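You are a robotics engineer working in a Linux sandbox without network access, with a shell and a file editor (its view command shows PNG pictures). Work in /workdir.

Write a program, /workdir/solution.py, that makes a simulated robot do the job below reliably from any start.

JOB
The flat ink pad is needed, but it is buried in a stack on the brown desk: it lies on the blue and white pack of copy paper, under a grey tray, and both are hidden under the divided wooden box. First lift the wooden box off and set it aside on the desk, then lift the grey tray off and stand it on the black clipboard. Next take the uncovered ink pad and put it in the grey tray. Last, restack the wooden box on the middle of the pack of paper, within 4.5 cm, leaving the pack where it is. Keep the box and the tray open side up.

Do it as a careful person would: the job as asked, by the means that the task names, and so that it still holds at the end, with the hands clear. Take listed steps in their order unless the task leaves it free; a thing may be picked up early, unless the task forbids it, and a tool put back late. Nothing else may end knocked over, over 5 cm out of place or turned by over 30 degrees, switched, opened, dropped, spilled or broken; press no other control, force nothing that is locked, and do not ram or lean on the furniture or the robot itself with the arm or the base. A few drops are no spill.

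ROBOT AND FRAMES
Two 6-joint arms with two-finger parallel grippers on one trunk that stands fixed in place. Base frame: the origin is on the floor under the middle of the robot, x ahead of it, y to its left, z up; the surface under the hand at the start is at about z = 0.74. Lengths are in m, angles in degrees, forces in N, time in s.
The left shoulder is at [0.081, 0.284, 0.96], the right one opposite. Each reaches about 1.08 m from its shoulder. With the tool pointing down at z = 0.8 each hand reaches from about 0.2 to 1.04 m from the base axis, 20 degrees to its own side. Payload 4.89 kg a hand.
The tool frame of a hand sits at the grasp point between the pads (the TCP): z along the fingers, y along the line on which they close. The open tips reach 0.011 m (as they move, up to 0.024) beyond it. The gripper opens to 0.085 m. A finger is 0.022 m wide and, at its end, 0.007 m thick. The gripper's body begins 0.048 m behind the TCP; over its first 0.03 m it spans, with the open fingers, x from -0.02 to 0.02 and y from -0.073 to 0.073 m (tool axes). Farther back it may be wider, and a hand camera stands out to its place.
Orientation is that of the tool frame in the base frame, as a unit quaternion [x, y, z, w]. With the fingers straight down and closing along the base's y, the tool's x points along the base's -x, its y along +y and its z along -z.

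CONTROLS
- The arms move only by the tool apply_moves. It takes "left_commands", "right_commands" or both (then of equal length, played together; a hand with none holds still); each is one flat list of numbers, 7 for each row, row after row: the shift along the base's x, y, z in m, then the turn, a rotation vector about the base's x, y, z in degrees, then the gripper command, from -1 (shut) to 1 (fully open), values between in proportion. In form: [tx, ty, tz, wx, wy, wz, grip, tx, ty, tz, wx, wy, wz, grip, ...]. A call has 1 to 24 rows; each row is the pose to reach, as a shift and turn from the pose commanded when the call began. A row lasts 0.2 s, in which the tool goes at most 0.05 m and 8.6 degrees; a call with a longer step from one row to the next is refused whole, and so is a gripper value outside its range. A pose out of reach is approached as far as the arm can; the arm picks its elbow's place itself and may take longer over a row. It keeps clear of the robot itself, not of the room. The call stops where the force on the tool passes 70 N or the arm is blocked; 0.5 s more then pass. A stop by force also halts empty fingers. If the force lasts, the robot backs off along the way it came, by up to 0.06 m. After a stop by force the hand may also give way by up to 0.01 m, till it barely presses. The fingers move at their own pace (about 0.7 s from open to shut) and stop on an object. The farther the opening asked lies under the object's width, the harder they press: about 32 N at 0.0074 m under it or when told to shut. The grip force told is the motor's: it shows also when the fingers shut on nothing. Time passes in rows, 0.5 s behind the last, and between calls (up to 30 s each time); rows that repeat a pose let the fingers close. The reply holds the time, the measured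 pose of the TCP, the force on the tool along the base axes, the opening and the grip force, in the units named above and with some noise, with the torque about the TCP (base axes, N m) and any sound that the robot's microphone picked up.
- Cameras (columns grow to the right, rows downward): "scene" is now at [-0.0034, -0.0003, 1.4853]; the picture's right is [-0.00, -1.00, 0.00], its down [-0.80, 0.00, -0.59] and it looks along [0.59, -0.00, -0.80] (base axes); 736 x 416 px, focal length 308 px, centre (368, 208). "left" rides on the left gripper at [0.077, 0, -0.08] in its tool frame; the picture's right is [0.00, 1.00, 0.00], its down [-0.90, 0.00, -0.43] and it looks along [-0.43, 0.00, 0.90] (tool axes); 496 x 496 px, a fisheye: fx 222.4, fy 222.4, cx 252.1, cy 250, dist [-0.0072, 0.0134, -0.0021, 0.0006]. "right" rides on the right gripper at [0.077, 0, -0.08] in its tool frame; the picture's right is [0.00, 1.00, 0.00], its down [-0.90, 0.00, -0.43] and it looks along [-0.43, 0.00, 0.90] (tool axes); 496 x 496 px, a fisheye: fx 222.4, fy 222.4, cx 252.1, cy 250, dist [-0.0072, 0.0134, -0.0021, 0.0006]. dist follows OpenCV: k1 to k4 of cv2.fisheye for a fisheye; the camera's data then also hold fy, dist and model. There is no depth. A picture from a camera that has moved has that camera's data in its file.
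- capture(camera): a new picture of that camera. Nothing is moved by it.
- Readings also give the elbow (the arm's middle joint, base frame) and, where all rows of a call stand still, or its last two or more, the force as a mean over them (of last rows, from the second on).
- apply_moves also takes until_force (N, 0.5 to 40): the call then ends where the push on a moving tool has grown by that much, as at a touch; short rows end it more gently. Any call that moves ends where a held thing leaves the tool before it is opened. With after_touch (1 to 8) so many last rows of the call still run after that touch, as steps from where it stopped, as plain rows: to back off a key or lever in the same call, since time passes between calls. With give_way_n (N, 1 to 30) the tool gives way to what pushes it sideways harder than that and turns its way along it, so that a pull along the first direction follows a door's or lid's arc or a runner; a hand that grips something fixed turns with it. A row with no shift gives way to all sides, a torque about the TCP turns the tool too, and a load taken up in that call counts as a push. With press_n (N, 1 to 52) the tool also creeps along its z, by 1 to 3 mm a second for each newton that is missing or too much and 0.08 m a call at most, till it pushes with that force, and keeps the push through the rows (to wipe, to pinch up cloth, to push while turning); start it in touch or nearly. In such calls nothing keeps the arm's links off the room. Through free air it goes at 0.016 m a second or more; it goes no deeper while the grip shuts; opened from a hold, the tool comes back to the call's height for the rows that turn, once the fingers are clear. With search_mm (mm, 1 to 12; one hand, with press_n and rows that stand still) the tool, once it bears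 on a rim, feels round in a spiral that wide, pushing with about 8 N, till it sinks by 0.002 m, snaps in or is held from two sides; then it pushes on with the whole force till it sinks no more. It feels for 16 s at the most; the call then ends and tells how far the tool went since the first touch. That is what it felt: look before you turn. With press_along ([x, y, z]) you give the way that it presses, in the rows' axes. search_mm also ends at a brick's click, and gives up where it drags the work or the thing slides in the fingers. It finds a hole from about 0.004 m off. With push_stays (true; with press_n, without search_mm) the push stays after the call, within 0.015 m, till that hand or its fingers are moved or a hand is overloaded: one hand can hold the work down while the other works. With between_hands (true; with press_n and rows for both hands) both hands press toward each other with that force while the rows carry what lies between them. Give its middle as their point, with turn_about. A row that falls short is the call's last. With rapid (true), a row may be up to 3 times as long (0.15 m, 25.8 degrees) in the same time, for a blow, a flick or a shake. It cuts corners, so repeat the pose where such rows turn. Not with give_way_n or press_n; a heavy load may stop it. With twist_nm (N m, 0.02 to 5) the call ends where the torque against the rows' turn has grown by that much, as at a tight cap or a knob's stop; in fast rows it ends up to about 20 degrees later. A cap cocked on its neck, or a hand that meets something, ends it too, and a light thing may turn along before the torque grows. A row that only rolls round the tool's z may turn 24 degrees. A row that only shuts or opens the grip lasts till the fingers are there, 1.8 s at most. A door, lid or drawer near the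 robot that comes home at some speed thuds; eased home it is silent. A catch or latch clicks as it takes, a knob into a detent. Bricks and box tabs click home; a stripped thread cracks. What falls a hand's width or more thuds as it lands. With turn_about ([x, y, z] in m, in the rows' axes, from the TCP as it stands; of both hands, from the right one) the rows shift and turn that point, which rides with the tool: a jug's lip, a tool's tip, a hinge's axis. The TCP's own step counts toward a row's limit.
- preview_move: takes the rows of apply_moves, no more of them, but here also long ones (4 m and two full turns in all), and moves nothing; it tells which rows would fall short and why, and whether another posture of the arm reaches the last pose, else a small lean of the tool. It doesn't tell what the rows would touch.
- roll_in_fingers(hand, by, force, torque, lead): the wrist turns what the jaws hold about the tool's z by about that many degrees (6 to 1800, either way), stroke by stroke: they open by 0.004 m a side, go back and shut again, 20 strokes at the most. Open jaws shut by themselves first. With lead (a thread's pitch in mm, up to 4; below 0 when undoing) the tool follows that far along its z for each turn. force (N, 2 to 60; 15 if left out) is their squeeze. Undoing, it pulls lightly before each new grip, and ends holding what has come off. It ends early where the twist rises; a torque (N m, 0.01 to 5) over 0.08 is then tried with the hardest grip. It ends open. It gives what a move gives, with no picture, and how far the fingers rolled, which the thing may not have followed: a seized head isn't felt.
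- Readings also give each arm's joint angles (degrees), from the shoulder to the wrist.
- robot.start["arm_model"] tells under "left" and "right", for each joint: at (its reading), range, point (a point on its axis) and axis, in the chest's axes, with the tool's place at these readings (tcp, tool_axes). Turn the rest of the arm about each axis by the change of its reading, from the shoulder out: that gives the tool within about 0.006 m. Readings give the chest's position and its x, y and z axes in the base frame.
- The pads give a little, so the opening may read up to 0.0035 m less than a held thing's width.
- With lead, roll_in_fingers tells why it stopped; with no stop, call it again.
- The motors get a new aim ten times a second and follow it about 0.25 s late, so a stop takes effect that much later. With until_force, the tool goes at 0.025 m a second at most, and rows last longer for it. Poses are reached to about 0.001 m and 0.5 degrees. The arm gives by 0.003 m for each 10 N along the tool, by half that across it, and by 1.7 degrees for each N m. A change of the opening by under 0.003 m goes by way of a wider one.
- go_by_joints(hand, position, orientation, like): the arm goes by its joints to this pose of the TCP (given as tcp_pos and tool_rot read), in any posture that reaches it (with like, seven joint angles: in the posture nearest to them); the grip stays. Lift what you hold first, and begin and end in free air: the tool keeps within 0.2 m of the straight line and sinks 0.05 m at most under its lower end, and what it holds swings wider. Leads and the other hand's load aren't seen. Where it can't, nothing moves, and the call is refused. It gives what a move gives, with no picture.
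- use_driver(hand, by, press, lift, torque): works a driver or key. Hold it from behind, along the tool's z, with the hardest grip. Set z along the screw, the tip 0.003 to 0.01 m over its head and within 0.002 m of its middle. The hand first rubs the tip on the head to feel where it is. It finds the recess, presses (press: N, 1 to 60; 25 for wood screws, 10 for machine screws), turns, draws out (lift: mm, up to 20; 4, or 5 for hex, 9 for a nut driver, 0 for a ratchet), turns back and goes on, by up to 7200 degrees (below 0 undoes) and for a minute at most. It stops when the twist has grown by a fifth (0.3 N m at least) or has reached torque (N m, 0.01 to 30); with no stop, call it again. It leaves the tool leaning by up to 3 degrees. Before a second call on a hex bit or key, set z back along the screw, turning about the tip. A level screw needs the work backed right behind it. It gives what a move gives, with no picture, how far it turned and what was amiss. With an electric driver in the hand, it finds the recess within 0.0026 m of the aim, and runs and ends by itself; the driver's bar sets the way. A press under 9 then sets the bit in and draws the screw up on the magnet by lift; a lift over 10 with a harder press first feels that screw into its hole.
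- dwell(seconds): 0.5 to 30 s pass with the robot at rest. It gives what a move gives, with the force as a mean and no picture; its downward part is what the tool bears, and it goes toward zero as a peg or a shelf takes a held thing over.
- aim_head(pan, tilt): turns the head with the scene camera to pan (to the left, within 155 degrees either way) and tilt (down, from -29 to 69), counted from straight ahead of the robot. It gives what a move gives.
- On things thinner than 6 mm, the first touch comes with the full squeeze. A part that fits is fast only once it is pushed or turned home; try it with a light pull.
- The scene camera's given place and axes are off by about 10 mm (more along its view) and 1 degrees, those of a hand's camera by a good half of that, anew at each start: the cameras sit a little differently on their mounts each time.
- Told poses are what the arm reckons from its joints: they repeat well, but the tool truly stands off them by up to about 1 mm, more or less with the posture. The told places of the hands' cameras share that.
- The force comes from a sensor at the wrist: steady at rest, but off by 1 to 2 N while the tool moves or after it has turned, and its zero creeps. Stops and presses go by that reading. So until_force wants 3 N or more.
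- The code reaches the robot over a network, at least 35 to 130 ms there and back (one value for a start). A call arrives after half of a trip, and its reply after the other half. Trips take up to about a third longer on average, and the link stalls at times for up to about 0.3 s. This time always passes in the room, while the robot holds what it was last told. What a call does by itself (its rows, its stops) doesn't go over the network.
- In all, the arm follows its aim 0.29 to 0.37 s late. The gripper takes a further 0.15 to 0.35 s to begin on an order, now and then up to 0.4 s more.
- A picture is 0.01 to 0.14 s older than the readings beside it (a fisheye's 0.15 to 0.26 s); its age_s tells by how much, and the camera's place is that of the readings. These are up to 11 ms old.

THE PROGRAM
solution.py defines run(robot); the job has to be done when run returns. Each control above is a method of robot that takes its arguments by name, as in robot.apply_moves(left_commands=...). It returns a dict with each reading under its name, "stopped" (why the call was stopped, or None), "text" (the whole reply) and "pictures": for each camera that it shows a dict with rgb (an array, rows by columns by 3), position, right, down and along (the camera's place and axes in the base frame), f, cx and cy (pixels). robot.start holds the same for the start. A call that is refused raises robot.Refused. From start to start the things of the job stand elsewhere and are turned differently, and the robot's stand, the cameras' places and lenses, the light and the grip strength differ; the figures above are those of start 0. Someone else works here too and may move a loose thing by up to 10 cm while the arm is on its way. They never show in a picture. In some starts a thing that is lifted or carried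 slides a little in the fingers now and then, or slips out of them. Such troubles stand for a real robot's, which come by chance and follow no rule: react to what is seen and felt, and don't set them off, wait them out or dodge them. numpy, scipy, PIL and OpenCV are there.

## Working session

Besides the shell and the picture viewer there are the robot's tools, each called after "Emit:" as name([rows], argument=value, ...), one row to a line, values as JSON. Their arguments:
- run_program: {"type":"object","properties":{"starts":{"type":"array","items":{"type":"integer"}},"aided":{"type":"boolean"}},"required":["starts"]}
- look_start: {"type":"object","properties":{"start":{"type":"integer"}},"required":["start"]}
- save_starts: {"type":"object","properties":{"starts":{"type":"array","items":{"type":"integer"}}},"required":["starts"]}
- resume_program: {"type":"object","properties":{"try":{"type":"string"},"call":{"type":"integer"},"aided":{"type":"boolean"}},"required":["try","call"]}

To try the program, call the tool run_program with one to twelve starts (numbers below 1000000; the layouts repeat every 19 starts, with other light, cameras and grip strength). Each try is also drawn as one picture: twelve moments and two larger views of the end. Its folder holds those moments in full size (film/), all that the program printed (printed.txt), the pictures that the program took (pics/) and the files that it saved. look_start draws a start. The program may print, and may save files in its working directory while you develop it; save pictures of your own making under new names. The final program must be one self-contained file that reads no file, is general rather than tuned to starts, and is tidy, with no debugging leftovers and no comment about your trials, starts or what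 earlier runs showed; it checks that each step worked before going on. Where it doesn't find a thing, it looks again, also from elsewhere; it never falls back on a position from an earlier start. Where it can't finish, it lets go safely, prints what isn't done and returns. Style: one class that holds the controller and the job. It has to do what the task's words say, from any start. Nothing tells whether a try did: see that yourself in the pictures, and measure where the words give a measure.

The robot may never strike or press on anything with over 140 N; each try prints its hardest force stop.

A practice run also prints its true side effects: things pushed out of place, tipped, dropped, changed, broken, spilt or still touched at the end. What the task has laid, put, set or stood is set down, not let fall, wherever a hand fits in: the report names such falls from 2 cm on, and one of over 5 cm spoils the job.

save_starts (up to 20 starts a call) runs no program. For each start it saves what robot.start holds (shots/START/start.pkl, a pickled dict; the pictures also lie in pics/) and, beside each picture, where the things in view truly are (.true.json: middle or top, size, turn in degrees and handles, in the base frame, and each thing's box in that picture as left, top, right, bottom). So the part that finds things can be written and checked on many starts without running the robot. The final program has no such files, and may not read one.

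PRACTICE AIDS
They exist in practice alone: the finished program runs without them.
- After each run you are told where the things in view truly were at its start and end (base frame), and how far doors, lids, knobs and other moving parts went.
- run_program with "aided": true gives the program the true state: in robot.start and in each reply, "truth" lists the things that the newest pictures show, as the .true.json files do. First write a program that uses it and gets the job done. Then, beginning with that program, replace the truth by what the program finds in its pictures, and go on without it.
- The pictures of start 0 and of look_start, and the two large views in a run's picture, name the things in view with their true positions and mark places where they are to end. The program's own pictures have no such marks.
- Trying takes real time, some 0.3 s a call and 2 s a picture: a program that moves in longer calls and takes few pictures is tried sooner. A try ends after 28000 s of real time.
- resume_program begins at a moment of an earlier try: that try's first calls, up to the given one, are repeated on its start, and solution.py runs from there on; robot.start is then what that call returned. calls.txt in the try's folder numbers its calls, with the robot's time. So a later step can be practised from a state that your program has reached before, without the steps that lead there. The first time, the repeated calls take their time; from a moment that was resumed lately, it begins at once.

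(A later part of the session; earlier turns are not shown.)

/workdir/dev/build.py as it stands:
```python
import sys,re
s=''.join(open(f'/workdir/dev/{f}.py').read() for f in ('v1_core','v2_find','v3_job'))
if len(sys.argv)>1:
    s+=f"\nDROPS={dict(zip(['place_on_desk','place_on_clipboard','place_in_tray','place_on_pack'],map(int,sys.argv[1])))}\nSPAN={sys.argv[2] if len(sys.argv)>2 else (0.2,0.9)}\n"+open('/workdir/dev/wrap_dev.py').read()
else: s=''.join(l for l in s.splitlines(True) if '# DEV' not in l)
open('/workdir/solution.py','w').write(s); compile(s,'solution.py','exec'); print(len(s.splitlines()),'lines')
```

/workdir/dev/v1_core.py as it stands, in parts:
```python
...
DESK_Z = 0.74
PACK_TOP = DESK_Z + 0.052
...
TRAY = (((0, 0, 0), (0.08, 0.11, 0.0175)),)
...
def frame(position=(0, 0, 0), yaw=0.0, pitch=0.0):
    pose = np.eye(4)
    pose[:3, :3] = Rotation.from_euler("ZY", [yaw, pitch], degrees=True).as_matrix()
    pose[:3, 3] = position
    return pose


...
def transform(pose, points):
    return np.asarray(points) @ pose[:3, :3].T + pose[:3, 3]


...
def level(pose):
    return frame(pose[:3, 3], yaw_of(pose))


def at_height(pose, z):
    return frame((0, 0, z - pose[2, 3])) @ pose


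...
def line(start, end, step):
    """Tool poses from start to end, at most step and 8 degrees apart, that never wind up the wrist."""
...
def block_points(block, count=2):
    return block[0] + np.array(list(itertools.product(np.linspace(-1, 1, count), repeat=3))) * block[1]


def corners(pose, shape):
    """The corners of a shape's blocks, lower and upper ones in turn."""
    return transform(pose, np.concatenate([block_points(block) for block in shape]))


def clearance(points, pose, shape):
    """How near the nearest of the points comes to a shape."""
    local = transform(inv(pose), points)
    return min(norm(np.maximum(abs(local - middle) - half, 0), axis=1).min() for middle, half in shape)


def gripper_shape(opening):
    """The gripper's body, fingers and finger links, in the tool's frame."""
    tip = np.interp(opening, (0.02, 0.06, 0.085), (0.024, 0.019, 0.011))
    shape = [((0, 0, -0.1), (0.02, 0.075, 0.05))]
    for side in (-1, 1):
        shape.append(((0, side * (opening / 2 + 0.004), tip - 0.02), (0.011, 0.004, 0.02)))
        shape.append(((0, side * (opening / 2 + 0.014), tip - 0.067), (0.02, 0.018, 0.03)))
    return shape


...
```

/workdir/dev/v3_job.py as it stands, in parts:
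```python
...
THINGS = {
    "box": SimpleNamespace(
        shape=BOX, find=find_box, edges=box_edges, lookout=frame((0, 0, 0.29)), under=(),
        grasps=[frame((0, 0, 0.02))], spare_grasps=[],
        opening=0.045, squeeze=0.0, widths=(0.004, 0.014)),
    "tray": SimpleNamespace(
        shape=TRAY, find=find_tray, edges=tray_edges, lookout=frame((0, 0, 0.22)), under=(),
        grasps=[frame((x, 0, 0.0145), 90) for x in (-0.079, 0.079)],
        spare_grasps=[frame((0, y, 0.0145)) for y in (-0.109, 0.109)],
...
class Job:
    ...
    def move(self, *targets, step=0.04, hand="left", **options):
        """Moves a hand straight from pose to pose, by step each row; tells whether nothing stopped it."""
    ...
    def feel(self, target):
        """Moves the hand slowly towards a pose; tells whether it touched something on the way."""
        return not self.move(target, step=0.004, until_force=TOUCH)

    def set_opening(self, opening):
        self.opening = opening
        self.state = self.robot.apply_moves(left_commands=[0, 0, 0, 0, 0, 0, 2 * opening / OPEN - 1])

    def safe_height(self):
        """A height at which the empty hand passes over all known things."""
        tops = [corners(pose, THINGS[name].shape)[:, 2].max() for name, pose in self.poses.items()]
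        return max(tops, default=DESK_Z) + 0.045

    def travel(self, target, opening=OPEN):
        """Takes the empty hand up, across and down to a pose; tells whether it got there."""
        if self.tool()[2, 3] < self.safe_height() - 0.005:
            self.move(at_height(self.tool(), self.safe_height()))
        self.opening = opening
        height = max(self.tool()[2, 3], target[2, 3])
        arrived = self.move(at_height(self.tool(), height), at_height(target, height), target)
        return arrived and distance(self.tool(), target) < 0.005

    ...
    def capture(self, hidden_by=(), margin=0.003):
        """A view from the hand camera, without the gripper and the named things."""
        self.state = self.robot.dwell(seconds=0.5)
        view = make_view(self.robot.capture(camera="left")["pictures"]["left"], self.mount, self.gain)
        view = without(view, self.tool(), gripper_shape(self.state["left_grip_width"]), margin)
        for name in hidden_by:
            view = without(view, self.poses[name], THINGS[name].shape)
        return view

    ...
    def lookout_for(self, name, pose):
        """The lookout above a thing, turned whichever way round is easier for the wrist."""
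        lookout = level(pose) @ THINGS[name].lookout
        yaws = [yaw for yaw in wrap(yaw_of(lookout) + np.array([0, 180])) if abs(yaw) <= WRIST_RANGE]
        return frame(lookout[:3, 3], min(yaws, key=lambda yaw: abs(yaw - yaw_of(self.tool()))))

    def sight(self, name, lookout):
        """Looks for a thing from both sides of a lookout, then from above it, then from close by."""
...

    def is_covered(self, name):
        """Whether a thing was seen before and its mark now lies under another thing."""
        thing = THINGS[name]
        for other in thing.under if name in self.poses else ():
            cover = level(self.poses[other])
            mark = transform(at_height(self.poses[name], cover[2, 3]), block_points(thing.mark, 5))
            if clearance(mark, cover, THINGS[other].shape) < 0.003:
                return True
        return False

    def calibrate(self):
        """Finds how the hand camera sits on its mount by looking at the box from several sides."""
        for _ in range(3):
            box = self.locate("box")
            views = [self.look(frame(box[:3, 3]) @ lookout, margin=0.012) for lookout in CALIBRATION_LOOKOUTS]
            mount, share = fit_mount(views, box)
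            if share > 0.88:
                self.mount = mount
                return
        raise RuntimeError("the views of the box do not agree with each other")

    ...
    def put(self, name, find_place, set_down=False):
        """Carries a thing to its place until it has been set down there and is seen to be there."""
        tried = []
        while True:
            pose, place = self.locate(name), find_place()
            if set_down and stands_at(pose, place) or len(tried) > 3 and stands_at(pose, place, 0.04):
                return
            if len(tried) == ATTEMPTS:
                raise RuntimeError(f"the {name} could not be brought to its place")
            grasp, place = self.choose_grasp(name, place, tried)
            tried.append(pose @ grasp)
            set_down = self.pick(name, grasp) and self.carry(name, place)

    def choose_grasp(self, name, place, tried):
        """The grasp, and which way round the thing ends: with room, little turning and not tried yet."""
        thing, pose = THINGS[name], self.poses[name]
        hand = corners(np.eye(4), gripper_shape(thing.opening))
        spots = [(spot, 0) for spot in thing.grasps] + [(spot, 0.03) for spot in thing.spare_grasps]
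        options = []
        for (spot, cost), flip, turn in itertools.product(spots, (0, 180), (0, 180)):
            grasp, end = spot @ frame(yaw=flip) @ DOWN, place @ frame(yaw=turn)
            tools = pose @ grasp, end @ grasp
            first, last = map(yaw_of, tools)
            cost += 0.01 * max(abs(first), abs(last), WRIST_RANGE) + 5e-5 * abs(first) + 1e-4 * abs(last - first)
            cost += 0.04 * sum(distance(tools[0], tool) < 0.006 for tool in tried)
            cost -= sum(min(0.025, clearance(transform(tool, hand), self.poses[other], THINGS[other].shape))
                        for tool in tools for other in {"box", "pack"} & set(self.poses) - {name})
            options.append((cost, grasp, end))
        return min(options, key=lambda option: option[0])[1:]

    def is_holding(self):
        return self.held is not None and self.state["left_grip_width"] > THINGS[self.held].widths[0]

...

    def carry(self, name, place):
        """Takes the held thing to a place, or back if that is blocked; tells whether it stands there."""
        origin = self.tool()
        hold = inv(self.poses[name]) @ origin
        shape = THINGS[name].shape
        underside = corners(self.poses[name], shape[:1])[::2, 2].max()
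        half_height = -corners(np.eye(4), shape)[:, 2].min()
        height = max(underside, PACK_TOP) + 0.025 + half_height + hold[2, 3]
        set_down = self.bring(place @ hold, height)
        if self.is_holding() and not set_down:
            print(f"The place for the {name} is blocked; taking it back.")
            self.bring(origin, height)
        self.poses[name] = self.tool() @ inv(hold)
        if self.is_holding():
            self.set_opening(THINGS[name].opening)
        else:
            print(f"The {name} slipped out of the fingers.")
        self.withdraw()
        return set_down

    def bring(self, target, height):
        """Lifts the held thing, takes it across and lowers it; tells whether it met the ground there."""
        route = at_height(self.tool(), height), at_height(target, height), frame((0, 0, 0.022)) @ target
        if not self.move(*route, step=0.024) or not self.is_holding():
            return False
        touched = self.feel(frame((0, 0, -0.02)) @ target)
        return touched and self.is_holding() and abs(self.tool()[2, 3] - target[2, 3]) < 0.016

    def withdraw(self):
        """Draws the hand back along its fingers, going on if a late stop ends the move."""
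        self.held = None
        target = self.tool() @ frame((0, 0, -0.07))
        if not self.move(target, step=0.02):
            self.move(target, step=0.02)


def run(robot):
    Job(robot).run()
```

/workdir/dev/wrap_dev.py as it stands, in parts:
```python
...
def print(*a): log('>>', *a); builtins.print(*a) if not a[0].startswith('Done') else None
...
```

```bash
cd /workdir; grep -v '^    ' runs/018_start7/log.txt | sed -n '/PUT ink/,$p' | cut -c1-190; echo; grep -v '^    ' runs/018_start10/log.txt | sed -n '/PUT tray/,/Done: put/p' | cut -c1-190; echo;  sed -n '/PUT tray/,/Done: stand/p' runs/018_start15/log.txt | awk '/carry tray/{p=1} /carried/{p=0} p||!/^    /' | cut -c1-200 | head -60
```

```text
PUT ink pad place_in_tray
  find ink pad [37, 38] [0.5993 0.3208 0.7999] yaw 179.6 tilt 0.5 [0.968 0.968 0.602 0.602] err [-0.7  0.8 -0.1] -0.4 truetilt 0 0.6s
  find tray [39, 40] [0.7315 0.0396 0.7636] yaw 85.0 tilt 1.2 [0.981 0.511 0.488 0.476] err [ 0.5 -1.4  2.6] 0.0 truetilt 0 2.6s
  unmoved ink pad True
  carry ink pad [0.7315 0.0396 0.7591] yaw -95.0 tilt 0.0
  INJECTED DROP
>> The ink pad slipped out of the fingers.
  carried False
  find ink pad [42, 43] [0.7084 0.0947 0.7851] yaw -114.1 tilt 1.7 [0.966 0.959 0.643 0.64 ] err [-1.6 -0.3 -1.9] -0.1 truetilt 0 0.5s
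  find ink pad [44, 45] [0.7084 0.0946 0.7854] yaw -114.1 tilt 2.0 [0.968 0.968 0.647 0.642] err [-1.6 -0.4 -1.6] -0.1 truetilt 0 0.4s
  find tray [46, 47] None [0.627 0.455 0.45  0.412] TRUE [0.731, 0.041, 0.761] -95.0 0 2.9s
  find tray [48, 49] [0.7292 0.0417 0.7796] yaw 87.2 tilt 9.0 [0.783 0.461 0.447 0.43 ] err [-1.8  0.7 18.6] 2.2 truetilt 0 3.0s
  find tray [50, 51] None [0.644 0.57  0.537 0.475] TRUE [0.731, 0.041, 0.761] -95.0 0 3.2s
  find tray [52, 53] None [0.674 0.554 0.528 0.528] TRUE [0.731, 0.041, 0.761] -95.0 0 3.0s
  find tray [54, 55] [0.7266 0.0387 0.7712] yaw 84.7 tilt 6.2 [0.767 0.531 0.513 0.487] err [-4.4 -2.3 10.2] -0.3 truetilt 0 2.7s
  find tray [56, 57] None [0.692 0.471 0.447 0.44 ] TRUE [0.731, 0.041, 0.761] -95.0 0 2.2s
  find tray [58, 59] None [0.575 0.513 0.506 0.449] TRUE [0.731, 0.041, 0.761] -95.0 0 3.0s
  find tray [60, 61] None [0.623 0.62  0.488 0.481] TRUE [0.731, 0.041, 0.761] -95.0 0 3.7s
  find tray [62, 63] None [0.482 0.473 0.414 0.406] TRUE [0.731, 0.041, 0.761] -95.0 0 2.9s
  find tray [64, 65] [0.5388 0.5624 0.8049] yaw -1.6 tilt 6.1 [0.735 0.711 0.52  0.515] err [-192.2  521.4   43.9] -86.6 truetilt 0 3.6s
  find tray [66, 67] None [0.586 0.504 0.444 0.426] TRUE [0.731, 0.041, 0.761] -95.0 0 2.7s
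  find tray [68, 69] None [0.565 0.536 0.495 0.433] TRUE [0.731, 0.041, 0.761] -95.0 0 3.6s
>> Stopped: the tray was not found. Not done: put the ink pad in the tray; restack the box on the pack of paper.

PUT tray place_on_clipboard
  find tray [17, 18] [0.6017 0.0819 0.8248] yaw -0.0 tilt 5.6 [0.907 0.905 0.467 0.466] err [ 1.7 -0.1 -0.2] -0.0 truetilt 6 3.0s
  find clipboard [19, 20] [0.5884 0.3037 0.743 ] yaw 178.8 tilt 0.1 [0.896 0.896 0.895 0.894] err [ 3.4 -2.3 -3. ] -1.2 truetilt 0 2.8s
  find clipboard [21, 22] [0.5871 0.308  0.7429] yaw 179.6 tilt 0.1 [0.777 0.777 0.776 0.769] err [ 2.1  2.  -3.1] -0.4 truetilt 0 3.2s
  find clipboard [23, 24] [0.5848 0.3073 0.7445] yaw 179.6 tilt 0.1 [0.818 0.818 0.818 0.567] err [-0.2  1.3 -1.5] -0.4 truetilt 0 3.1s
  unmoved tray True
  carry tray [0.6208 0.307  0.764 ] yaw 89.6 tilt 0.1
  INJECTED DROP
>> The tray slipped out of the fingers.
  carried False
  find tray [26, 27] [0.6244 0.3083 0.763 ] yaw 90.4 tilt 2.6 [0.972 0.457 0.365 0.218] err [2.4 1.3 2. ] -0.6 truetilt 0 2.8s
  find tray [28, 29] [0.6218 0.3081 0.7644] yaw 90.6 tilt 0.8 [0.933 0.472 0.214 0.199] err [-0.2  1.1  3.4] -0.4 truetilt 0 2.2s
  find clipboard [30, 31] [0.5841 0.3071 0.7427] yaw 179.5 tilt 0.1 [0.808 0.808 0.572 0.545] err [-0.9  1.1 -3.3] -0.5 truetilt 0 2.9s
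  unmoved tray True
  carry tray [0.6202 0.3068 0.7622] yaw 89.5 tilt 0.1
  carried True
  find tray [33, 34] [0.6201 0.3075 0.764 ] yaw 89.1 tilt 0.9 [0.966 0.575 0.283 0.181] err [-0.9  1.5  3. ] 0.1 truetilt 0 2.9s
  find clipboard [35, 36] [0.584  0.3072 0.7429] yaw 179.5 tilt 0.1 [0.816 0.815 0.591 0.554] err [-1.   1.2 -3.1] -0.5 truetilt 0 2.3s
>> Done: stand the grey tray on the clipboard
PUT ink pad place_in_tray
  find ink pad [37, 38] [0.6005 0.0799 0.799 ] yaw -0.4 tilt 0.9 [0.956 0.956 0.521 0.521] err [ 0.5 -0.1 -1. ] -0.4 truetilt 0 0.4s
  find tray [39, 40] [0.6212 0.3073 0.7631] yaw 89.3 tilt 0.7 [0.953 0.387 0.216 0.177] err [0.2 1.3 2.1] 0.3 truetilt 0 2.8s
  unmoved ink pad True
  carry ink pad [0.6212 0.3073 0.7586] yaw 89.3 tilt 0.0
  INJECTED DROP
>> The ink pad slipped out of the fingers.
  carried False
  find ink pad [42, 43] [0.6219 0.2907 0.7734] yaw 80.2 tilt 16.7 [0.988 0.988 0.673 0.669] err [-0.1  0.7  1.4] -0.8 truetilt 17 0.5s
  find ink pad [44, 45] [0.6219 0.2907 0.7726] yaw 80.2 tilt 16.8 [0.959 0.959 0.66  0.654] err [-0.1  0.7  0.6] -0.8 truetilt 17 0.6s
  find tray [46, 47] [0.6221 0.3089 0.7615] yaw 89.3 tilt 1.5 [0.793 0.394 0.193 0.168] err [1.1 2.9 0.5] 0.3 truetilt 0 3.3s
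  unmoved ink pad True
  carry ink pad [0.6221 0.3089 0.757 ] yaw 89.3 tilt 0.0
  carried True
  find ink pad [49, 50] [0.6209 0.309  0.7575] yaw 89.1 tilt 1.4 [0.993 0.99  0.69  0.686] err [-0.1  1.   0.5] 0.1 truetilt 0 0.6s
  find tray [51, 52] [0.621  0.3074 0.7636] yaw 89.3 tilt 0.8 [0.944 0.387 0.16  0.159] err [-0.   1.4  2.6] 0.3 truetilt 0 3.1s
>> Done: put the ink pad in the tray
PUT tray place_on_clipboard
  find tray [62, 63] [0.6224 0.3077 0.7628] yaw 89.0 tilt 1.3 [0.929 0.511 0.246 0.157] err [1.4 1.7 1.8] 0.0 truetilt 0 2.8s
  find clipboard [64, 65] [0.5842 0.3071 0.7428] yaw 179.6 tilt 0.1 [0.841 0.841 0.841 0.712] err [-0.8  1.1 -3.2] -0.4 truetilt 0 3.6s
PUT ink pad place_in_tray
  find ink pad [66, 67] [0.621  0.3092 0.7579] yaw 89.1 tilt 1.8 [0.998 0.998 0.74  0.735] err [0.  1.2 0.9] 0.1 truetilt 0 0.5s
  find tray [68, 69] [0.6221 0.3078 0.7629] yaw 89.1 tilt 0.9 [0.905 0.453 0.222 0.194] err [1.1 1.8 1.9] 0.1 truetilt 0 3.2s
>> The job is done.

PUT tray place_on_clipboard
  find tray [17, 18] [0.5512 0.1324 0.8241] yaw -0.1 tilt 5.4 [0.994 0.985 0.465 0.448] err [ 1.2  0.4 -0.9] -0.1 truetilt 6 3.3s
  find clipboard [19, 20] [0.6206 0.4022 0.7414] yaw -161.5 tilt 0.1 [0.853 0.852 0.44  0.43 ] err [ 0.6  1.2 -4.6] -0.5 truetilt 0 3.3s
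  find clipboard [21, 22] [0.6198 0.4021 0.7415] yaw -161.5 tilt 0.1 [0.813 0.813 0.457 0.447] err [-0.2  1.1 -4.5] -0.5 truetilt 0 3.0s
  find clipboard [23, 24] [0.6203 0.4017 0.742 ] yaw -161.4 tilt 0.0 [0.847 0.846 0.432 0.404] err [ 0.3  0.7 -4. ] -0.4 truetilt 0 3.3s
  unmoved tray True
  carry tray [0.6544 0.4132 0.7615] yaw -71.4 tilt 0.0
  INJECTED DROP
>> The tray slipped out of the fingers.
    l t157.8 n4 [0.62, 0.467, 1.0048] F[0.5, 0.7, -1.1] w0.0 22.0 
  carried False
  find tray [26, 27] [0.646  0.3784 0.7652] yaw 116.8 tilt 2.9 [0.892 0.506 0.463 0.371] err [1.  1.4 1.2] -0.2 truetilt 1 3.1s
  find tray [28, 29] [0.6458 0.3782 0.7641] yaw 116.9 tilt 2.3 [0.931 0.523 0.335 0.232] err [0.8 1.2 0.1] -0.1 truetilt 1 3.1s
  find clipboard [30, 31] [0.6195 0.4018 0.742 ] yaw -161.6 tilt 0.0 [0.855 0.855 0.568 0.55 ] err [ 0.5 -0.2 -4. ] -0.6 truetilt 0 3.1s
  unmoved tray True
  carry tray [0.6537 0.4132 0.7614] yaw 108.4 tilt 0.0
    l t200.3 n8 [0.6786, 0.337, 0.8376] F[0.5, -0.7, -0.2] w0.0 22.3 stopped in row 8 (left hand): the held thing left the tool; the commanded pose is now the 
>> The tray slipped out of the fingers.
    l t201.8 n4 [0.6792, 0.3376, 0.9077] F[0.0, -0.4, -1.0] w0.0 22.3 
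  carried False
  find tray [33, 34] [0.6466 0.3746 0.7644] yaw 117.0 tilt 1.9 [0.905 0.427 0.327 0.165] err [-0.4  1.6  0.4] -0.0 truetilt 1 2.1s
  find clipboard [35, 36] [0.6194 0.4022 0.7422] yaw -161.4 tilt 0.0 [0.857 0.857 0.845 0.573] err [ 0.4  0.2 -3.8] -0.4 truetilt 0 2.8s
  unmoved tray True
  carry tray [0.6535 0.4136 0.7617] yaw 108.6 tilt 0.0
    l t233.4 n8 [0.628, 0.4884, 0.8381] F[-0.2, -0.2, 0.8] w0.0 22.3 stopped in row 8 (left hand): the held thing left the tool; the commanded pose is now the 
>> The tray slipped out of the fingers.
    l t235.0 n4 [0.6285, 0.489, 0.9073] F[0.1, 0.1, -0.8] w0.0 21.6 
  carried False
  find tray [38, 39] [0.6438 0.3783 0.7641] yaw 116.2 tilt 2.1 [0.907 0.36  0.205 0.173] err [-0.2  1.3  0.1] 0.2 truetilt 1 2.4s
  find clipboard [40, 41] [0.6192 0.4024 0.7421] yaw -161.3 tilt 0.0 [0.853 0.853 0.848 0.575] err [ 0.2  0.4 -3.9] -0.3 truetilt 0 2.6s
  unmoved tray True
  carry tray [0.6533 0.414  0.7616] yaw 108.7 tilt 0.0
    l t270.5 n9 [0.7561, 0.4492, 0.7983] F[0.5, 0.2, -1.8] w0.0027 22.3 
    l t272.8 n11 [0.7568, 0.4494, 0.7744] F[0.1, -0.3, 0.4] w0.0027 22.8 stopped in row 8 (left hand): the force on the tool changed by as much as was asked; the c
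    l t274.1 n1 [0.7568, 0.4493, 0.7744] F[-0.1, 0.0, 0.1] w0.0338 0.0 
    l t275.6 n4 [0.7568, 0.4495, 0.8445] F[-0.1, 0.0, -0.3] w0.0338 0.1 
  carried True
  find tray [43, 44] [0.6551 0.4136 0.7617] yaw 108.7 tilt 0.6 [0.966 0.501 0.402 0.241] err [ 1.1 -0.4  0.7] -0.3 truetilt 0 3.3s
  find clipboard [45, 46] [0.6198 0.4019 0.742 ] yaw -161.5 tilt 0.0 [0.845 0.844 0.808 0.346] err [ 0.8 -0.1 -4. ] -0.5 truetilt 0 3.3s
>> Done: stand the grey tray on the clipboard
PUT tray place_on_clipboard
  find tray [77, 78] [0.6539 0.4144 0.7621] yaw 108.6 tilt 0.4 [0.95  0.275 0.192 0.164] err [-0.1  0.4  1.1] -0.4 truetilt 0 2.7s
  find clipboard [79, 80] [0.6196 0.4022 0.742 ] yaw -161.4 tilt 0.0 [0.88  0.879 0.783 0.633] err [ 0.6  0.2 -4. ] -0.4 truetilt 0 3.2s
PUT ink pad place_in_tray
  find ink pad [81, 82] [0.6533 0.4149 0.7553] yaw -71.6 tilt 2.1 [1.    1.    0.814 0.812] err [-0.7  0.9 -1.7] -0.6 truetilt 0 0.5s
  find tray [83, 84] [0.654  0.4143 0.7622] yaw 108.6 tilt 0.3 [0.95  0.274 0.261 0.225] err [-0.   0.3  1.2] -0.4 truetilt 0 3.4s
>> The job is done.
```

```bash
cd /workdir/dev; cat > ed.py <<'EOF'
def sub(f,a,b):
    s=open(f).read(); assert s.count(a)==1,(f,a,s.count(a)); open(f,'w').write(s.replace(a,b))
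def between(f,a,b,new):
    s=open(f).read(); i=s.index(a); j=s.index(b,i); open(f,'w').write(s[:i]+new+s[j:])
EOF
python3 - <<'EOF'
from ed import *
sub('v1_core.py','def gripper_shape(','''def overlaps(points, pose, shape, margin):
    """Whether one of the points comes within the margin of a shape, seen from above."""
    return clearance(points * (1, 1, 0), at_height(level(pose), 0), shape) < margin


def gripper_shape(''')
J='v3_job.py'
sub(J,'lookout=frame((0, 0, 0.22)), under=(),','lookout=frame((0, 0, 0.22)),\n        under=("box", "ink pad"), mark=TRAY[0],')
sub(J,'''        for name in hidden_by:
''','''        for name in self.known(hidden_by):
''')
between(J,'    def is_covered(','    def calibrate','''    def known(self, names):
        return [name for name in names if name in self.poses]

    def top(self, name):
        return corners(self.poses[name], THINGS[name].shape)[:, 2].max()

    def is_covered(self, name):
        """Whether a thing was seen before and its mark now lies under another thing."""
        thing = THINGS[name]
        return name in self.poses and any(
            overlaps(transform(self.poses[name], block_points(thing.mark, 5)),
                     self.poses[other], THINGS[other].shape, 0.003) for other in self.known(thing.under))

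''')
between(J,'    def safe_height(','    def travel(','''    def safe_height(self):
        """A height at which the empty hand passes over all known things."""
        return max(map(self.top, self.poses), default=DESK_Z) + 0.045

''')
sub(J,'''for tool in tools for other in {"box", "pack"} & set(self.poses) - {name})''','''for tool in tools for other in self.known(("box", "pack")) if other != name)''')
between(J,'    def carry(','    def withdraw(','''    def carry(self, name, place):
        """Takes the held thing to a place, or back if that is blocked; tells whether it stands there."""
        origin = self.tool()
        hold = inv(self.poses[name]) @ origin
        height = self.carrying_height(name, hold, place)
        set_down = self.bring(place @ hold, height)
        if self.is_holding() and not set_down:
            print(f"The place for the {name} is blocked; taking it back.")
            self.bring(origin, height)
        self.poses[name] = self.tool() @ inv(hold)
        if self.is_holding():
            self.set_opening(THINGS[name].opening)
        else:
            print(f"The {name} slipped out of the fingers.")
        self.withdraw()
        return set_down

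    def carrying_height(self, name, hold, place):
        """The hand's height at which a thing just clears what it lies on and what is on its way."""
        body = THINGS[name].shape[0]
        way = np.concatenate([transform(tool @ inv(hold), block_points(body, 5))
                              for tool in line(self.tool(), place @ hold, 0.02)])
        start, end = (corners(pose, [body])[::2, 2].max() for pose in (self.poses[name], place))
        tops = [self.top(other) for other, pose in self.poses.items()
                if other != name and overlaps(way, pose, THINGS[other].shape, 0.01)]
        if "pack" not in self.poses:
            tops.append(PACK_TOP)
        return (place @ hold)[2, 3] + max(start, end, *tops) - end + 0.02

    def bring(self, target, height):
        """Lifts the held thing, takes it across and lowers it; tells whether it met the ground there."""
        ground = target[2, 3]
        route = at_height(self.tool(), height), at_height(target, height), at_height(target, min(height, ground + 0.04))
        if not self.move(*route, step=0.02) or not self.is_holding():
            return False
        touched = self.feel(at_height(target, ground - 0.02))
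        return touched and self.is_holding() and abs(self.tool()[2, 3] - ground) < 0.022

''')
sub(J,'''            grasp, place = self.choose_grasp(name, place, tried)
''','''            if tried and name != "box":
                self.note_pack()
            grasp, place = self.choose_grasp(name, place, tried)
''')
sub(J,'''    def known(self, names):''','''    def note_pack(self):
        """Adds the pack to the known things, if it can be seen, so that the hand keeps clear of it."""
        if "pack" not in self.poses:
            pose = self.sight("pack", self.lookout_for("pack", at_height(self.expected["tray"], PACK_TOP)))
            if pose is not None:
                self.poses["pack"] = pose

    def known(self, names):''')
EOF
python3 build.py 0110 "(0.3,0.75)"
```

```text
976 lines
```

Emit:
run_program(starts=[7,8,11,17,20,21,24,25], aided=true)

```text
start 7: the program ran to its end; ended at 456 s after 267 calls; force stops 0; side effects: none; picture: runs/019_start7/film.png
truly, at the start (base frame, m): divided box middle [0.595, 0.313, 0.892], turned -180.0 degrees; brown desk middle [0.63, 0.865, 0.37], turned 90.0 degrees; clipboard middle [0.692, 0.042, 0.746], turned 174.0 degrees; ream of paper middle [0.65, 0.32, 0.766], turned 180.0 degrees; clipboard clip middle [0.592, 0.054, 0.751], turned to -0.0 degrees (shut 0.0, open 30.0)
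truly, at the end (base frame, m): divided box middle [0.65, 0.32, 0.841], turned -90.0 degrees; brown desk middle [0.63, 0.865, 0.37], turned 90.0 degrees; ball tray middle [0.728, 0.029, 0.761], turned -100.0 degrees; clipboard middle [0.69, 0.042, 0.746], turned 174.0 degrees; ink pad middle [0.73, 0.029, 0.757], turned -101.0 degrees; ream of paper middle [0.65, 0.32, 0.766], turned 180.0 degrees; clipboard clip middle [0.59, 0.053, 0.751], turned to -0.0 degrees (shut 0.0, open 30.0)
truly, parts that move: clipboard clip turns from 0 (shut) to 30 (open) degrees: -0 at the start, -0 to -0 on the way, -0 at the end; computer power button slides from 0 (shut) to 3 (open) mm: -0 at the start, -0 to -0 on the way, -0 at the end; computer screen turns from 0 (shut) to 12 (open) degrees: -0.2 at the start, -0.2 to -0.2 on the way, -0.2 at the end
The tray slipped out of the fingers.
The ink pad slipped out of the fingers.
The job is done.

start 8: the program ran to its end; ended at 435 s after 254 calls; force stops 0; side effects: none; picture: runs/019_start8/film.png
truly, at the start (base frame, m): divided box middle [0.555, 0.137, 0.892], turned 0.0 degrees; brown desk middle [0.52, -0.415, 0.37], turned -90.0 degrees; ball tray middle [0.55, 0.132, 0.825], turned 0.0 degrees; clipboard middle [0.646, 0.397, 0.746], turned 6.0 degrees; ream of paper middle [0.5, 0.13, 0.766], turned 0.0 degrees; clipboard clip middle [0.746, 0.408, 0.751], turned to -0.0 degrees (shut 0.0, open 30.0); computer mouse middle [0.479, -0.278, 0.758], turned -78.0 degrees; computer power button middle [0.427, -0.385, 0.817], slid to -0.0 (shut 0.0, open 0.003); computer screen middle [0.442, -0.57, 0.964], turned to -0.2 degrees (shut 0.0, open 12.0); mouse cord middle [0.358, -0.41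, 0.751]
truly, at the end (base frame, m): divided box middle [0.5, 0.129, 0.841], turned 90.0 degrees; brown desk middle [0.52, -0.415, 0.37], turned -90.0 degrees; ball tray middle [0.607, 0.395, 0.761], turned -84.0 degrees; clipboard middle [0.646, 0.397, 0.746], turned 6.0 degrees; ink pad middle [0.608, 0.396, 0.757], turned -84.0 degrees; ream of paper middle [0.5, 0.13, 0.766], turned 0.0 degrees; computer screen middle [0.442, -0.57, 0.964], turned to -0.2 degrees (shut 0.0, open 12.0)
truly, parts that move: clipboard clip turns from 0 (shut) to 30 (open) degrees: -0 at the start, -0 to -0 on the way, -0 at the end; computer power button slides from 0 (shut) to 3 (open) mm: -0 at the start, -0 to -0 on the way, -0 at the end; computer screen turns from 0 (shut) to 12 (open) degrees: -0.2 at the start, -0.2 to -0.2 on the way, -0.2 at the end
The tray slipped out of the fingers.
The ink pad slipped out of the fingers.
The job is done.

start 11: the program ran to its end; ended at 460 s after 286 calls; force stops 0; side effects: none; picture: runs/019_start11/film.png
truly, at the start (base frame, m): divided box middle [0.555, 0.137, 0.892], turned 0.0 degrees; brown desk middle [0.52, -0.415, 0.37], turned -90.0 degrees; ball tray middle [0.55, 0.132, 0.825], turned 0.0 degrees; clipboard middle [0.39, 0.418, 0.746], turned 167.0 degrees; ream of paper middle [0.5, 0.13, 0.766], turned 0.0 degrees; computer mouse middle [0.479, -0.278, 0.758], turned -78.0 degrees; computer power button middle [0.427, -0.385, 0.817], slid to -0.0 (shut 0.0, open 0.003); clipboard clip middle [0.291, 0.44, 0.751], turned to -0.0 degrees (shut 0.0, open 30.0); computer screen middle [0.442, -0.57, 0.964], turned to -0.2 degrees (shut 0.0, open 12.0); mouse cord middle [0.358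, -0.41, 0.751]
truly, at the end (base frame, m): divided box middle [0.499, 0.13, 0.841], turned 90.0 degrees; brown desk middle [0.52, -0.415, 0.37], turned -90.0 degrees; ball tray middle [0.424, 0.409, 0.761], turned 77.0 degrees; clipboard middle [0.39, 0.418, 0.746], turned 167.0 degrees; ink pad middle [0.42, 0.41, 0.757], turned 78.0 degrees; ream of paper middle [0.5, 0.13, 0.766], turned 0.0 degrees; computer screen middle [0.442, -0.57, 0.964], turned to -0.2 degrees (shut 0.0, open 12.0)
truly, parts that move: computer power button slides from 0 (shut) to 3 (open) mm: -0 at the start, -0 to -0 on the way, -0 at the end; clipboard clip turns from 0 (shut) to 30 (open) degrees: -0 at the start, -0 to -0 on the way, -0 at the end; computer screen turns from 0 (shut) to 12 (open) degrees: -0.2 at the start, -0.2 to -0.2 on the way, -0.2 at the end
The tray slipped out of the fingers.
The ink pad slipped out of the fingers.
The job is done.

start 17: the program ran to its end; ended at 451 s after 274 calls; force stops 0; side effects: none; picture: runs/019_start17/film.png
truly, at the start (base frame, m): divided box middle [0.555, 0.087, 0.892], turned 0.0 degrees; brown desk middle [0.52, -0.465, 0.37], turned -90.0 degrees; ball tray middle [0.55, 0.082, 0.825], turned 0.0 degrees; clipboard middle [0.451, 0.353, 0.746], turned 89.0 degrees; ream of paper middle [0.5, 0.08, 0.766], turned 0.0 degrees; computer mouse middle [0.479, -0.328, 0.758], turned -78.0 degrees; computer power button middle [0.427, -0.435, 0.817], slid to -0.0 (shut 0.0, open 0.003); clipboard clip middle [0.452, 0.454, 0.751], turned to -0.0 degrees (shut 0.0, open 30.0)
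truly, at the end (base frame, m): divided box middle [0.506, 0.078, 0.841], turned 90.0 degrees; brown desk middle [0.52, -0.465, 0.37], turned -90.0 degrees; ball tray middle [0.451, 0.306, 0.761], turned 179.0 degrees; clipboard middle [0.451, 0.353, 0.746], turned 89.0 degrees; ink pad middle [0.451, 0.302, 0.757], turned -1.0 degrees; ream of paper middle [0.5, 0.08, 0.766], turned 0.0 degrees; computer screen middle [0.442, -0.62, 0.964], turned to -0.2 degrees (shut 0.0, open 12.0); clipboard clip middle [0.452, 0.454, 0.751], turned to -0.0 degrees (shut 0.0, open 30.0)
truly, parts that move: computer power button slides from 0 (shut) to 3 (open) mm: -0 at the start, -0 to -0 on the way, -0 at the end; clipboard clip turns from 0 (shut) to 30 (open) degrees: -0 at the start, -0 to -0 on the way, -0 at the end; computer screen turns from 0 (shut) to 12 (open) degrees: -0.2 at the start, -0.2 to -0.2 on the way, -0.2 at the end
The tray slipped out of the fingers.
The ink pad slipped out of the fingers.
The job is done.

start 20: the program ran to its end; ended at 421 s after 253 calls; force stops 0; side effects: none; picture: runs/019_start20/film.png
truly, at the start (base frame, m): divided box middle [0.555, 0.137, 0.892], turned 0.0 degrees; brown desk middle [0.52, -0.415, 0.37], turned -90.0 degrees; ball tray middle [0.55, 0.132, 0.825], turned 0.0 degrees; clipboard middle [0.402, 0.369, 0.746], turned -165.0 degrees; ream of paper middle [0.5, 0.13, 0.766], turned 0.0 degrees; clipboard clip middle [0.305, 0.342, 0.751], turned to -0.0 degrees (shut 0.0, open 30.0); computer mouse middle [0.479, -0.278, 0.758], turned -78.0 degrees; computer power button middle [0.427, -0.385, 0.817], slid to -0.0 (shut 0.0, open 0.003)
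truly, at the end (base frame, m): divided box middle [0.5, 0.13, 0.841], turned 90.0 degrees; brown desk middle [0.52, -0.415, 0.37], turned -90.0 degrees; ball tray middle [0.435, 0.379, 0.761], turned -75.0 degrees; clipboard middle [0.402, 0.369, 0.746], turned -164.0 degrees; ink pad middle [0.435, 0.378, 0.757], turned -75.0 degrees; ream of paper middle [0.5, 0.13, 0.766], turned 0.0 degrees; computer screen middle [0.442, -0.57, 0.964], turned to -0.2 degrees (shut 0.0, open 12.0)
truly, parts that move: clipboard clip turns from 0 (shut) to 30 (open) degrees: -0 at the start, -0 to -0 on the way, -0 at the end; computer power button slides from 0 (shut) to 3 (open) mm: -0 at the start, -0 to -0 on the way, -0 at the end; computer screen turns from 0 (shut) to 12 (open) degrees: -0.2 at the start, -0.2 to -0.2 on the way, -0.2 at the end
The tray slipped out of the fingers.
The ink pad slipped out of the fingers.
The job is done.

start 21: the program ran to its end; ended at 544 s after 341 calls; force stops 0; side effects: clipboard tipped; ball tray tipped; ink pad tipped; clipboard on the floor; ball tray on the floor; ink pad on the floor; picture: runs/019_start21/film.png
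truly, at the start (base frame, m): divided box middle [0.555, 0.137, 0.892], turned 0.0 degrees; brown desk middle [0.52, -0.415, 0.37], turned -90.0 degrees; ball tray middle [0.55, 0.132, 0.825], turned 0.0 degrees; clipboard middle [0.451, 0.347, 0.746], turned 0.0 degrees; ream of paper middle [0.5, 0.13, 0.766], turned 0.0 degrees; computer mouse middle [0.479, -0.278, 0.758], turned -78.0 degrees; clipboard clip middle [0.552, 0.347, 0.751], turned to -0.0 degrees (shut 0.0, open 30.0); computer power button middle [0.427, -0.385, 0.817], slid to -0.0 (shut 0.0, open 0.003); computer screen middle [0.442, -0.57, 0.964], turned to -0.2 degrees (shut 0.0, open 12.0)
truly, at the end (base frame, m): divided box middle [0.482, 0.313, 0.841], turned 89.0 degrees; brown desk middle [0.52, -0.415, 0.37], turned -90.0 degrees; ream of paper middle [0.481, 0.313, 0.766], turned 0.0 degrees; computer screen middle [0.442, -0.57, 0.964], turned to -0.2 degrees (shut 0.0, open 12.0)
truly, parts that move: clipboard clip turns from 0 (shut) to 30 (open) degrees: -0 at the start, -0 to -0 on the way, -0 at the end; computer power button slides from 0 (shut) to 3 (open) mm: -0 at the start, -0 to -0 on the way, -0 at the end; computer screen turns from 0 (shut) to 12 (open) degrees: -0.2 at the start, -0.2 to -0.2 on the way, -0.2 at the end
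The tray slipped out of the fingers.
The ink pad slipped out of the fingers.
Stopped: the ink pad was not found. Not done: put the ink pad in the tray.

start 24: the program ran to its end; ended at 437 s after 266 calls; force stops 0; side effects: none; picture: runs/019_start24/film.png
truly, at the start (base frame, m): divided box middle [0.595, 0.313, 0.892], turned -180.0 degrees; brown desk middle [0.63, 0.865, 0.37], turned 90.0 degrees; clipboard middle [0.58, 0.042, 0.746], turned -20.0 degrees; ream of paper middle [0.65, 0.32, 0.766], turned 180.0 degrees; clipboard clip middle [0.675, 0.007, 0.751], turned to -0.0 degrees (shut 0.0, open 30.0); computer mouse middle [0.671, 0.728, 0.758], turned 102.0 degrees
truly, at the end (base frame, m): divided box middle [0.65, 0.321, 0.841], turned -90.0 degrees; brown desk middle [0.63, 0.865, 0.37], turned 90.0 degrees; ball tray middle [0.547, 0.057, 0.761], turned -110.0 degrees; clipboard middle [0.58, 0.042, 0.746], turned -20.0 degrees; ink pad middle [0.548, 0.055, 0.757], turned -111.0 degrees; ream of paper middle [0.65, 0.32, 0.766], turned 180.0 degrees
truly, parts that move: clipboard clip turns from 0 (shut) to 30 (open) degrees: -0 at the start, -0 to -0 on the way, -0 at the end; computer power button slides from 0 (shut) to 3 (open) mm: -0 at the start, -0 to -0 on the way, -0 at the end; computer screen turns from 0 (shut) to 12 (open) degrees: -0.2 at the start, -0.2 to -0.2 on the way, -0.2 at the end
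The tray slipped out of the fingers.
The ink pad slipped out of the fingers.
The job is done.

start 25: the program ran to its end; ended at 432 s after 260 calls; force stops 0; side effects: none; picture: runs/019_start25/film.png
truly, at the start (base frame, m): divided box middle [0.595, 0.313, 0.892], turned -180.0 degrees; brown desk middle [0.63, 0.865, 0.37], turned 90.0 degrees; clipboard middle [0.679, 0.02, 0.746], turned -173.0 degrees; ream of paper middle [0.65, 0.32, 0.766], turned 180.0 degrees; clipboard clip middle [0.579, 0.008, 0.751], turned to -0.0 degrees (shut 0.0, open 30.0)
truly, at the end (base frame, m): divided box middle [0.651, 0.321, 0.841], turned -89.0 degrees; brown desk middle [0.63, 0.865, 0.37], turned 90.0 degrees; ball tray middle [0.718, 0.022, 0.761], turned 97.0 degrees; clipboard middle [0.679, 0.02, 0.746], turned -173.0 degrees; ink pad middle [0.718, 0.023, 0.757], turned 97.0 degrees; ream of paper middle [0.65, 0.32, 0.766], turned -180.0 degrees; clipboard clip middle [0.579, 0.008, 0.751], turned to -0.0 degrees (shut 0.0, open 30.0)
truly, parts that move: clipboard clip turns from 0 (shut) to 30 (open) degrees: -0 at the start, -0 to -0 on the way, -0 at the end; computer power button slides from 0 (shut) to 3 (open) mm: -0 at the start, -0 to -0 on the way, -0 at the end; computer screen turns from 0 (shut) to 12 (open) degrees: -0.2 at the start, -0.2 to -0.2 on the way, -0.2 at the end
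The tray slipped out of the fingers.
The ink pad slipped out of the fingers.
The job is done.
```

```bash
cd /workdir; sed -n '/PUT box place_on_pack/,/Done: restack/p' runs/019_start21/log.txt | cut -c1-200 | head -60; echo; for s in 17 7 8; do grep -A6 'carry box' runs/019_start$s/log.txt | cut -c1-150;  done
```

```text
PUT box place_on_pack
    l t363.3 n18 [0.5727, -0.0734, 1.0009] F[0.0, 0.3, -0.8] w0.0851 0.0 
    l t366.2 n5 [0.4958, -0.0184, 1.0012] F[0.3, -0.5, -0.5] w0.0851 0.0 
  find box [58, 59] [ 0.5305 -0.1227  0.7912] yaw 87.0 tilt 0.3 [1. 1. 1. 1.] err [ 0.5 -0.7  2.2] -0.0 truetilt 0 0.9s
    l t370.8 n8 [0.5407, 0.1812, 1.0277] F[0.2, -0.6, -0.2] w0.0851 0.0 
    l t373.7 n5 [0.4601, 0.2311, 1.0273] F[0.3, 0.2, -0.4] w0.0851 0.2 
  find pack [60, 61] [0.5002 0.1296 0.7678] yaw -0.1 tilt 0.1 [1.86 1.  ] err [ 0.2 -0.4  1.8] -0.1 truetilt 0 1.5s
    l t380.8 n15 [0.5304, -0.1217, 0.8816] F[-0.1, 0.0, -0.1] w0.0452 0.1 
  unmoved box True
    l t386.4 n18 [0.5311, -0.1228, 0.811] F[-0.1, 0.0, -0.3] w0.0452 0.1 
    l t388.6 n1 [0.5311, -0.1228, 0.8111] F[0.2, 0.0, 0.9] w0.0079 30.7 
  carry box [0.5001 0.1296 0.8428] yaw 89.9 tilt 0.1
    l t393.0 n18 [0.4999, 0.1266, 0.8833] F[0.0, -8.2, -3.3] w0.0079 31.0 
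    l t394.3 n11 [0.5001, 0.1267, 0.8813] F[1.3, -4.6, -6.2] w0.0079 30.4 stopped in row 3 (left hand): the force on the tool changed by as much as was asked; the c
    l t396.3 n1 [0.4999, 0.127, 0.8815] F[-0.2, 0.0, -0.4] w0.0448 0.1 
    l t397.8 n4 [0.5, 0.1301, 0.9517] F[0.1, 0.3, -0.9] w0.0448 0.2 
  carried True
    l t398.8 n1 [0.4996, 0.1299, 0.9569] F[0.1, -0.2, -1.4] w0.0448 0.0 
    l t400.8 n6 [0.541, 0.1789, 1.0711] F[-0.1, -0.5, -0.5] w0.0848 0.0 
    l t403.8 n5 [0.4601, 0.2287, 1.0718] F[0.2, 0.0, -0.6] w0.0848 0.2 
  find box [63, 64] [0.4988 0.0941 0.7917] yaw 89.5 tilt 0.9 [1. 1. 1. 1.] err [-0.2  0.1  2.7] -0.5 truetilt 0 1.2s
    l t408.1 n6 [0.5405, 0.1818, 1.0278] F[0.8, -0.1, -0.2] w0.0848 0.0 
    l t411.1 n5 [0.46, 0.2321, 1.0275] F[-0.1, -0.2, -0.7] w0.0848 0.1 
  find pack [65, 66] [0.4817 0.3112 0.7679] yaw -0.4 tilt 0.2 [1.79 1.  ] err [ 0.7 -1.8  1.9] -0.4 truetilt 0 1.5s
    l t415.8 n6 [0.5224, 0.3634, 1.028] F[-0.2, -0.3, -1.1] w0.0848 0.0 
    l t418.7 n5 [0.4421, 0.4134, 1.0281] F[-0.1, -0.4, -0.7] w0.0848 0.1 
  find pack [67, 68] [0.4815 0.3128 0.7675] yaw -0.4 tilt 0.0 [1.62 1.  ] err [ 0.5 -0.2  1.5] -0.4 truetilt 0 1.6s
    l t425.5 n14 [0.4984, 0.0956, 0.8819] F[-0.1, -0.1, -0.4] w0.0448 0.1 
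  unmoved box True
    l t431.1 n18 [0.4989, 0.0944, 0.8116] F[0.4, 0.4, -0.4] w0.0448 0.1 
    l t432.7 n1 [0.4991, 0.0944, 0.8117] F[1.3, 0.4, -0.3] w0.0079 31.6 
  carry box [0.4815 0.3127 0.8425] yaw 89.6 tilt 0.0
    l t436.6 n16 [0.4813, 0.3122, 0.8824] F[0.5, 0.0, -6.2] w0.0079 30.9 
    l t438.7 n10 [0.4823, 0.3126, 0.8635] F[0.3, 0.0, -5.6] w0.0079 30.8 stopped in row 7 (left hand): the force on the tool changed by as much as was asked; the c
    l t440.3 n1 [0.4822, 0.3126, 0.8636] F[0.4, 0.0, 0.2] w0.0448 0.1 
    l t441.8 n4 [0.4822, 0.3126, 0.9338] F[0.2, -0.1, -0.2] w0.0448 0.0 
  carried True
    l t443.8 n6 [0.5221, 0.3642, 1.0528] F[-0.3, -0.5, -0.4] w0.0848 0.1 
    l t446.8 n5 [0.4428, 0.4153, 1.0538] F[0.5, -0.3, -0.7] w0.0848 0.1 
  find box [70, 71] [0.4813 0.3123 0.8428] yaw 89.4 tilt 0.1 [1. 1. 1. 1.] err [-0.7 -0.7  1.8] 0.4 truetilt 0 1.0s
    l t450.8 n5 [0.522, 0.3649, 1.0277] F[0.0, 0.3, -0.3] w0.0848 0.1 
    l t453.7 n5 [0.4424, 0.4146, 1.0277] F[0.4, -0.2, -0.1] w0.0848 0.0 
  find pack [72, 73] None [0.19 0.2 ] TRUE [0.481, 0.313, 0.766] 0.0 0 1.8s
>> Done: restack the box on the pack of paper

  carry box [ 0.53   -0.1828  0.789 ] yaw -93.0 tilt 0.0
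    l t76.1 n21 [0.5298, -0.1829, 0.8486] F[-3.4, -1.9, -6.1] w0.008 29.7 
    l t78.9 n15 [0.5302, -0.1824, 0.8138] F[0.0, 0.4, -3.4] w0.008 30.2 stopped in row 11 (left hand): the force on the tool changed by as much as was
    l t80.5 n1 [0.5302, -0.1824, 0.8138] F[0.0, -0.1, -0.4] w0.0449 0.0 
    l t82.0 n4 [0.5296, -0.1824, 0.8842] F[-0.2, -0.7, -0.9] w0.0449 0.0 
  carried True
    l t83.9 n6 [0.5726, -0.1327, 1.0038] F[0.2, -0.3, -0.3] w0.0848 0.1 
--
  carry box [0.5062 0.0796 0.8427] yaw 89.8 tilt 0.2
    l t392.9 n19 [0.5056, 0.0796, 0.883] F[0.3, -0.5, -6.2] w0.008 29.0 
    l t395.0 n11 [0.5069, 0.0795, 0.8652] F[-0.3, -0.1, -5.1] w0.008 29.1 stopped in row 8 (left hand): the force on the tool changed by as much as wa
    l t396.5 n1 [0.5062, 0.0795, 0.8654] F[-0.5, 0.4, 0.4] w0.0449 0.1 
    l t398.1 n4 [0.5075, 0.0797, 0.9352] F[-0.4, -0.3, -0.1] w0.0449 0.0 
  carried True
    l t400.0 n6 [0.5476, 0.131, 1.0555] F[-0.5, -0.3, 0.9] w0.0848 0.0 
  carry box [0.6215 0.5655 0.789 ] yaw -90.0 tilt 0.0
    l t87.2 n21 [0.622, 0.5657, 0.8493] F[2.8, -7.6, -6.1] w0.0079 38.8 
    l t90.4 n16 [0.6215, 0.5653, 0.8097] F[-0.2, 0.0, -5.0] w0.0079 38.2 stopped in row 13 (left hand): the force on the tool changed by as much as wa
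    l t92.7 n1 [0.6214, 0.5652, 0.8085] F[-0.9, 0.1, -0.7] w0.0455 0.1 
    l t94.2 n4 [0.6214, 0.5653, 0.8784] F[-0.2, 0.4, -1.4] w0.0455 0.0 
  carried True
    l t95.1 n1 [0.6211, 0.5651, 0.8846] F[0.0, -0.5, -1.4] w0.0455 0.0 
--
  carry box [0.6497 0.3187 0.8437] yaw 90.0 tilt 0.1
    l t396.9 n18 [0.6504, 0.3188, 0.8834] F[-0.8, 0.2, -6.1] w0.0079 38.8 
    l t399.0 n10 [0.6501, 0.3187, 0.8663] F[0.4, -0.1, -6.4] w0.0079 38.9 stopped in row 7 (left hand): the force on the tool changed by as much as wa
    l t400.5 n1 [0.6501, 0.3187, 0.8663] F[-0.2, -0.3, -0.3] w0.0455 0.1 
    l t402.0 n4 [0.6494, 0.3184, 0.9364] F[0.2, 0.0, -1.5] w0.0455 0.1 
  carried True
    l t403.9 n6 [0.6913, 0.3712, 1.056] F[0.2, -0.7, -0.6] w0.0851 0.1 
  carry box [ 0.5294 -0.1242  0.789 ] yaw -93.0 tilt 0.0
    l t85.8 n21 [0.5299, -0.1241, 0.8486] F[-0.6, -0.9, -6.3] w0.008 29.8 
    l t89.0 n15 [0.5291, -0.124, 0.8076] F[-0.4, -0.2, -6.0] w0.008 29.8 stopped in row 13 (left hand): the force on the tool changed by as much as wa
    l t90.6 n1 [0.5293, -0.1231, 0.8079] F[-0.1, 0.4, 0.3] w0.0449 0.0 
    l t92.2 n4 [0.5296, -0.1236, 0.8774] F[-0.3, -0.3, -0.5] w0.0449 0.0 
  carried True
    l t94.3 n7 [0.5713, -0.075, 0.9985] F[-0.5, -0.7, -0.1] w0.0849 0.0 
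--
  carry box [0.4999 0.1297 0.841 ] yaw 89.8 tilt 0.1
    l t376.0 n18 [0.4999, 0.13, 0.8808] F[-0.1, -0.4, -6.7] w0.008 29.4 
    l t378.3 n11 [0.4997, 0.1296, 0.859] F[0.2, 0.4, -5.0] w0.008 29.9 stopped in row 9 (left hand): the force on the tool changed by as much as was a
    l t379.9 n1 [0.4997, 0.1296, 0.859] F[-0.4, 0.5, 0.0] w0.0449 0.1 
    l t381.4 n4 [0.4997, 0.1299, 0.9287] F[-0.1, 0.0, -0.5] w0.0449 0.1 
  carried True
    l t383.6 n7 [0.541, 0.181, 1.0492] F[-0.2, 0.3, -0.4] w0.0849 0.2 
```

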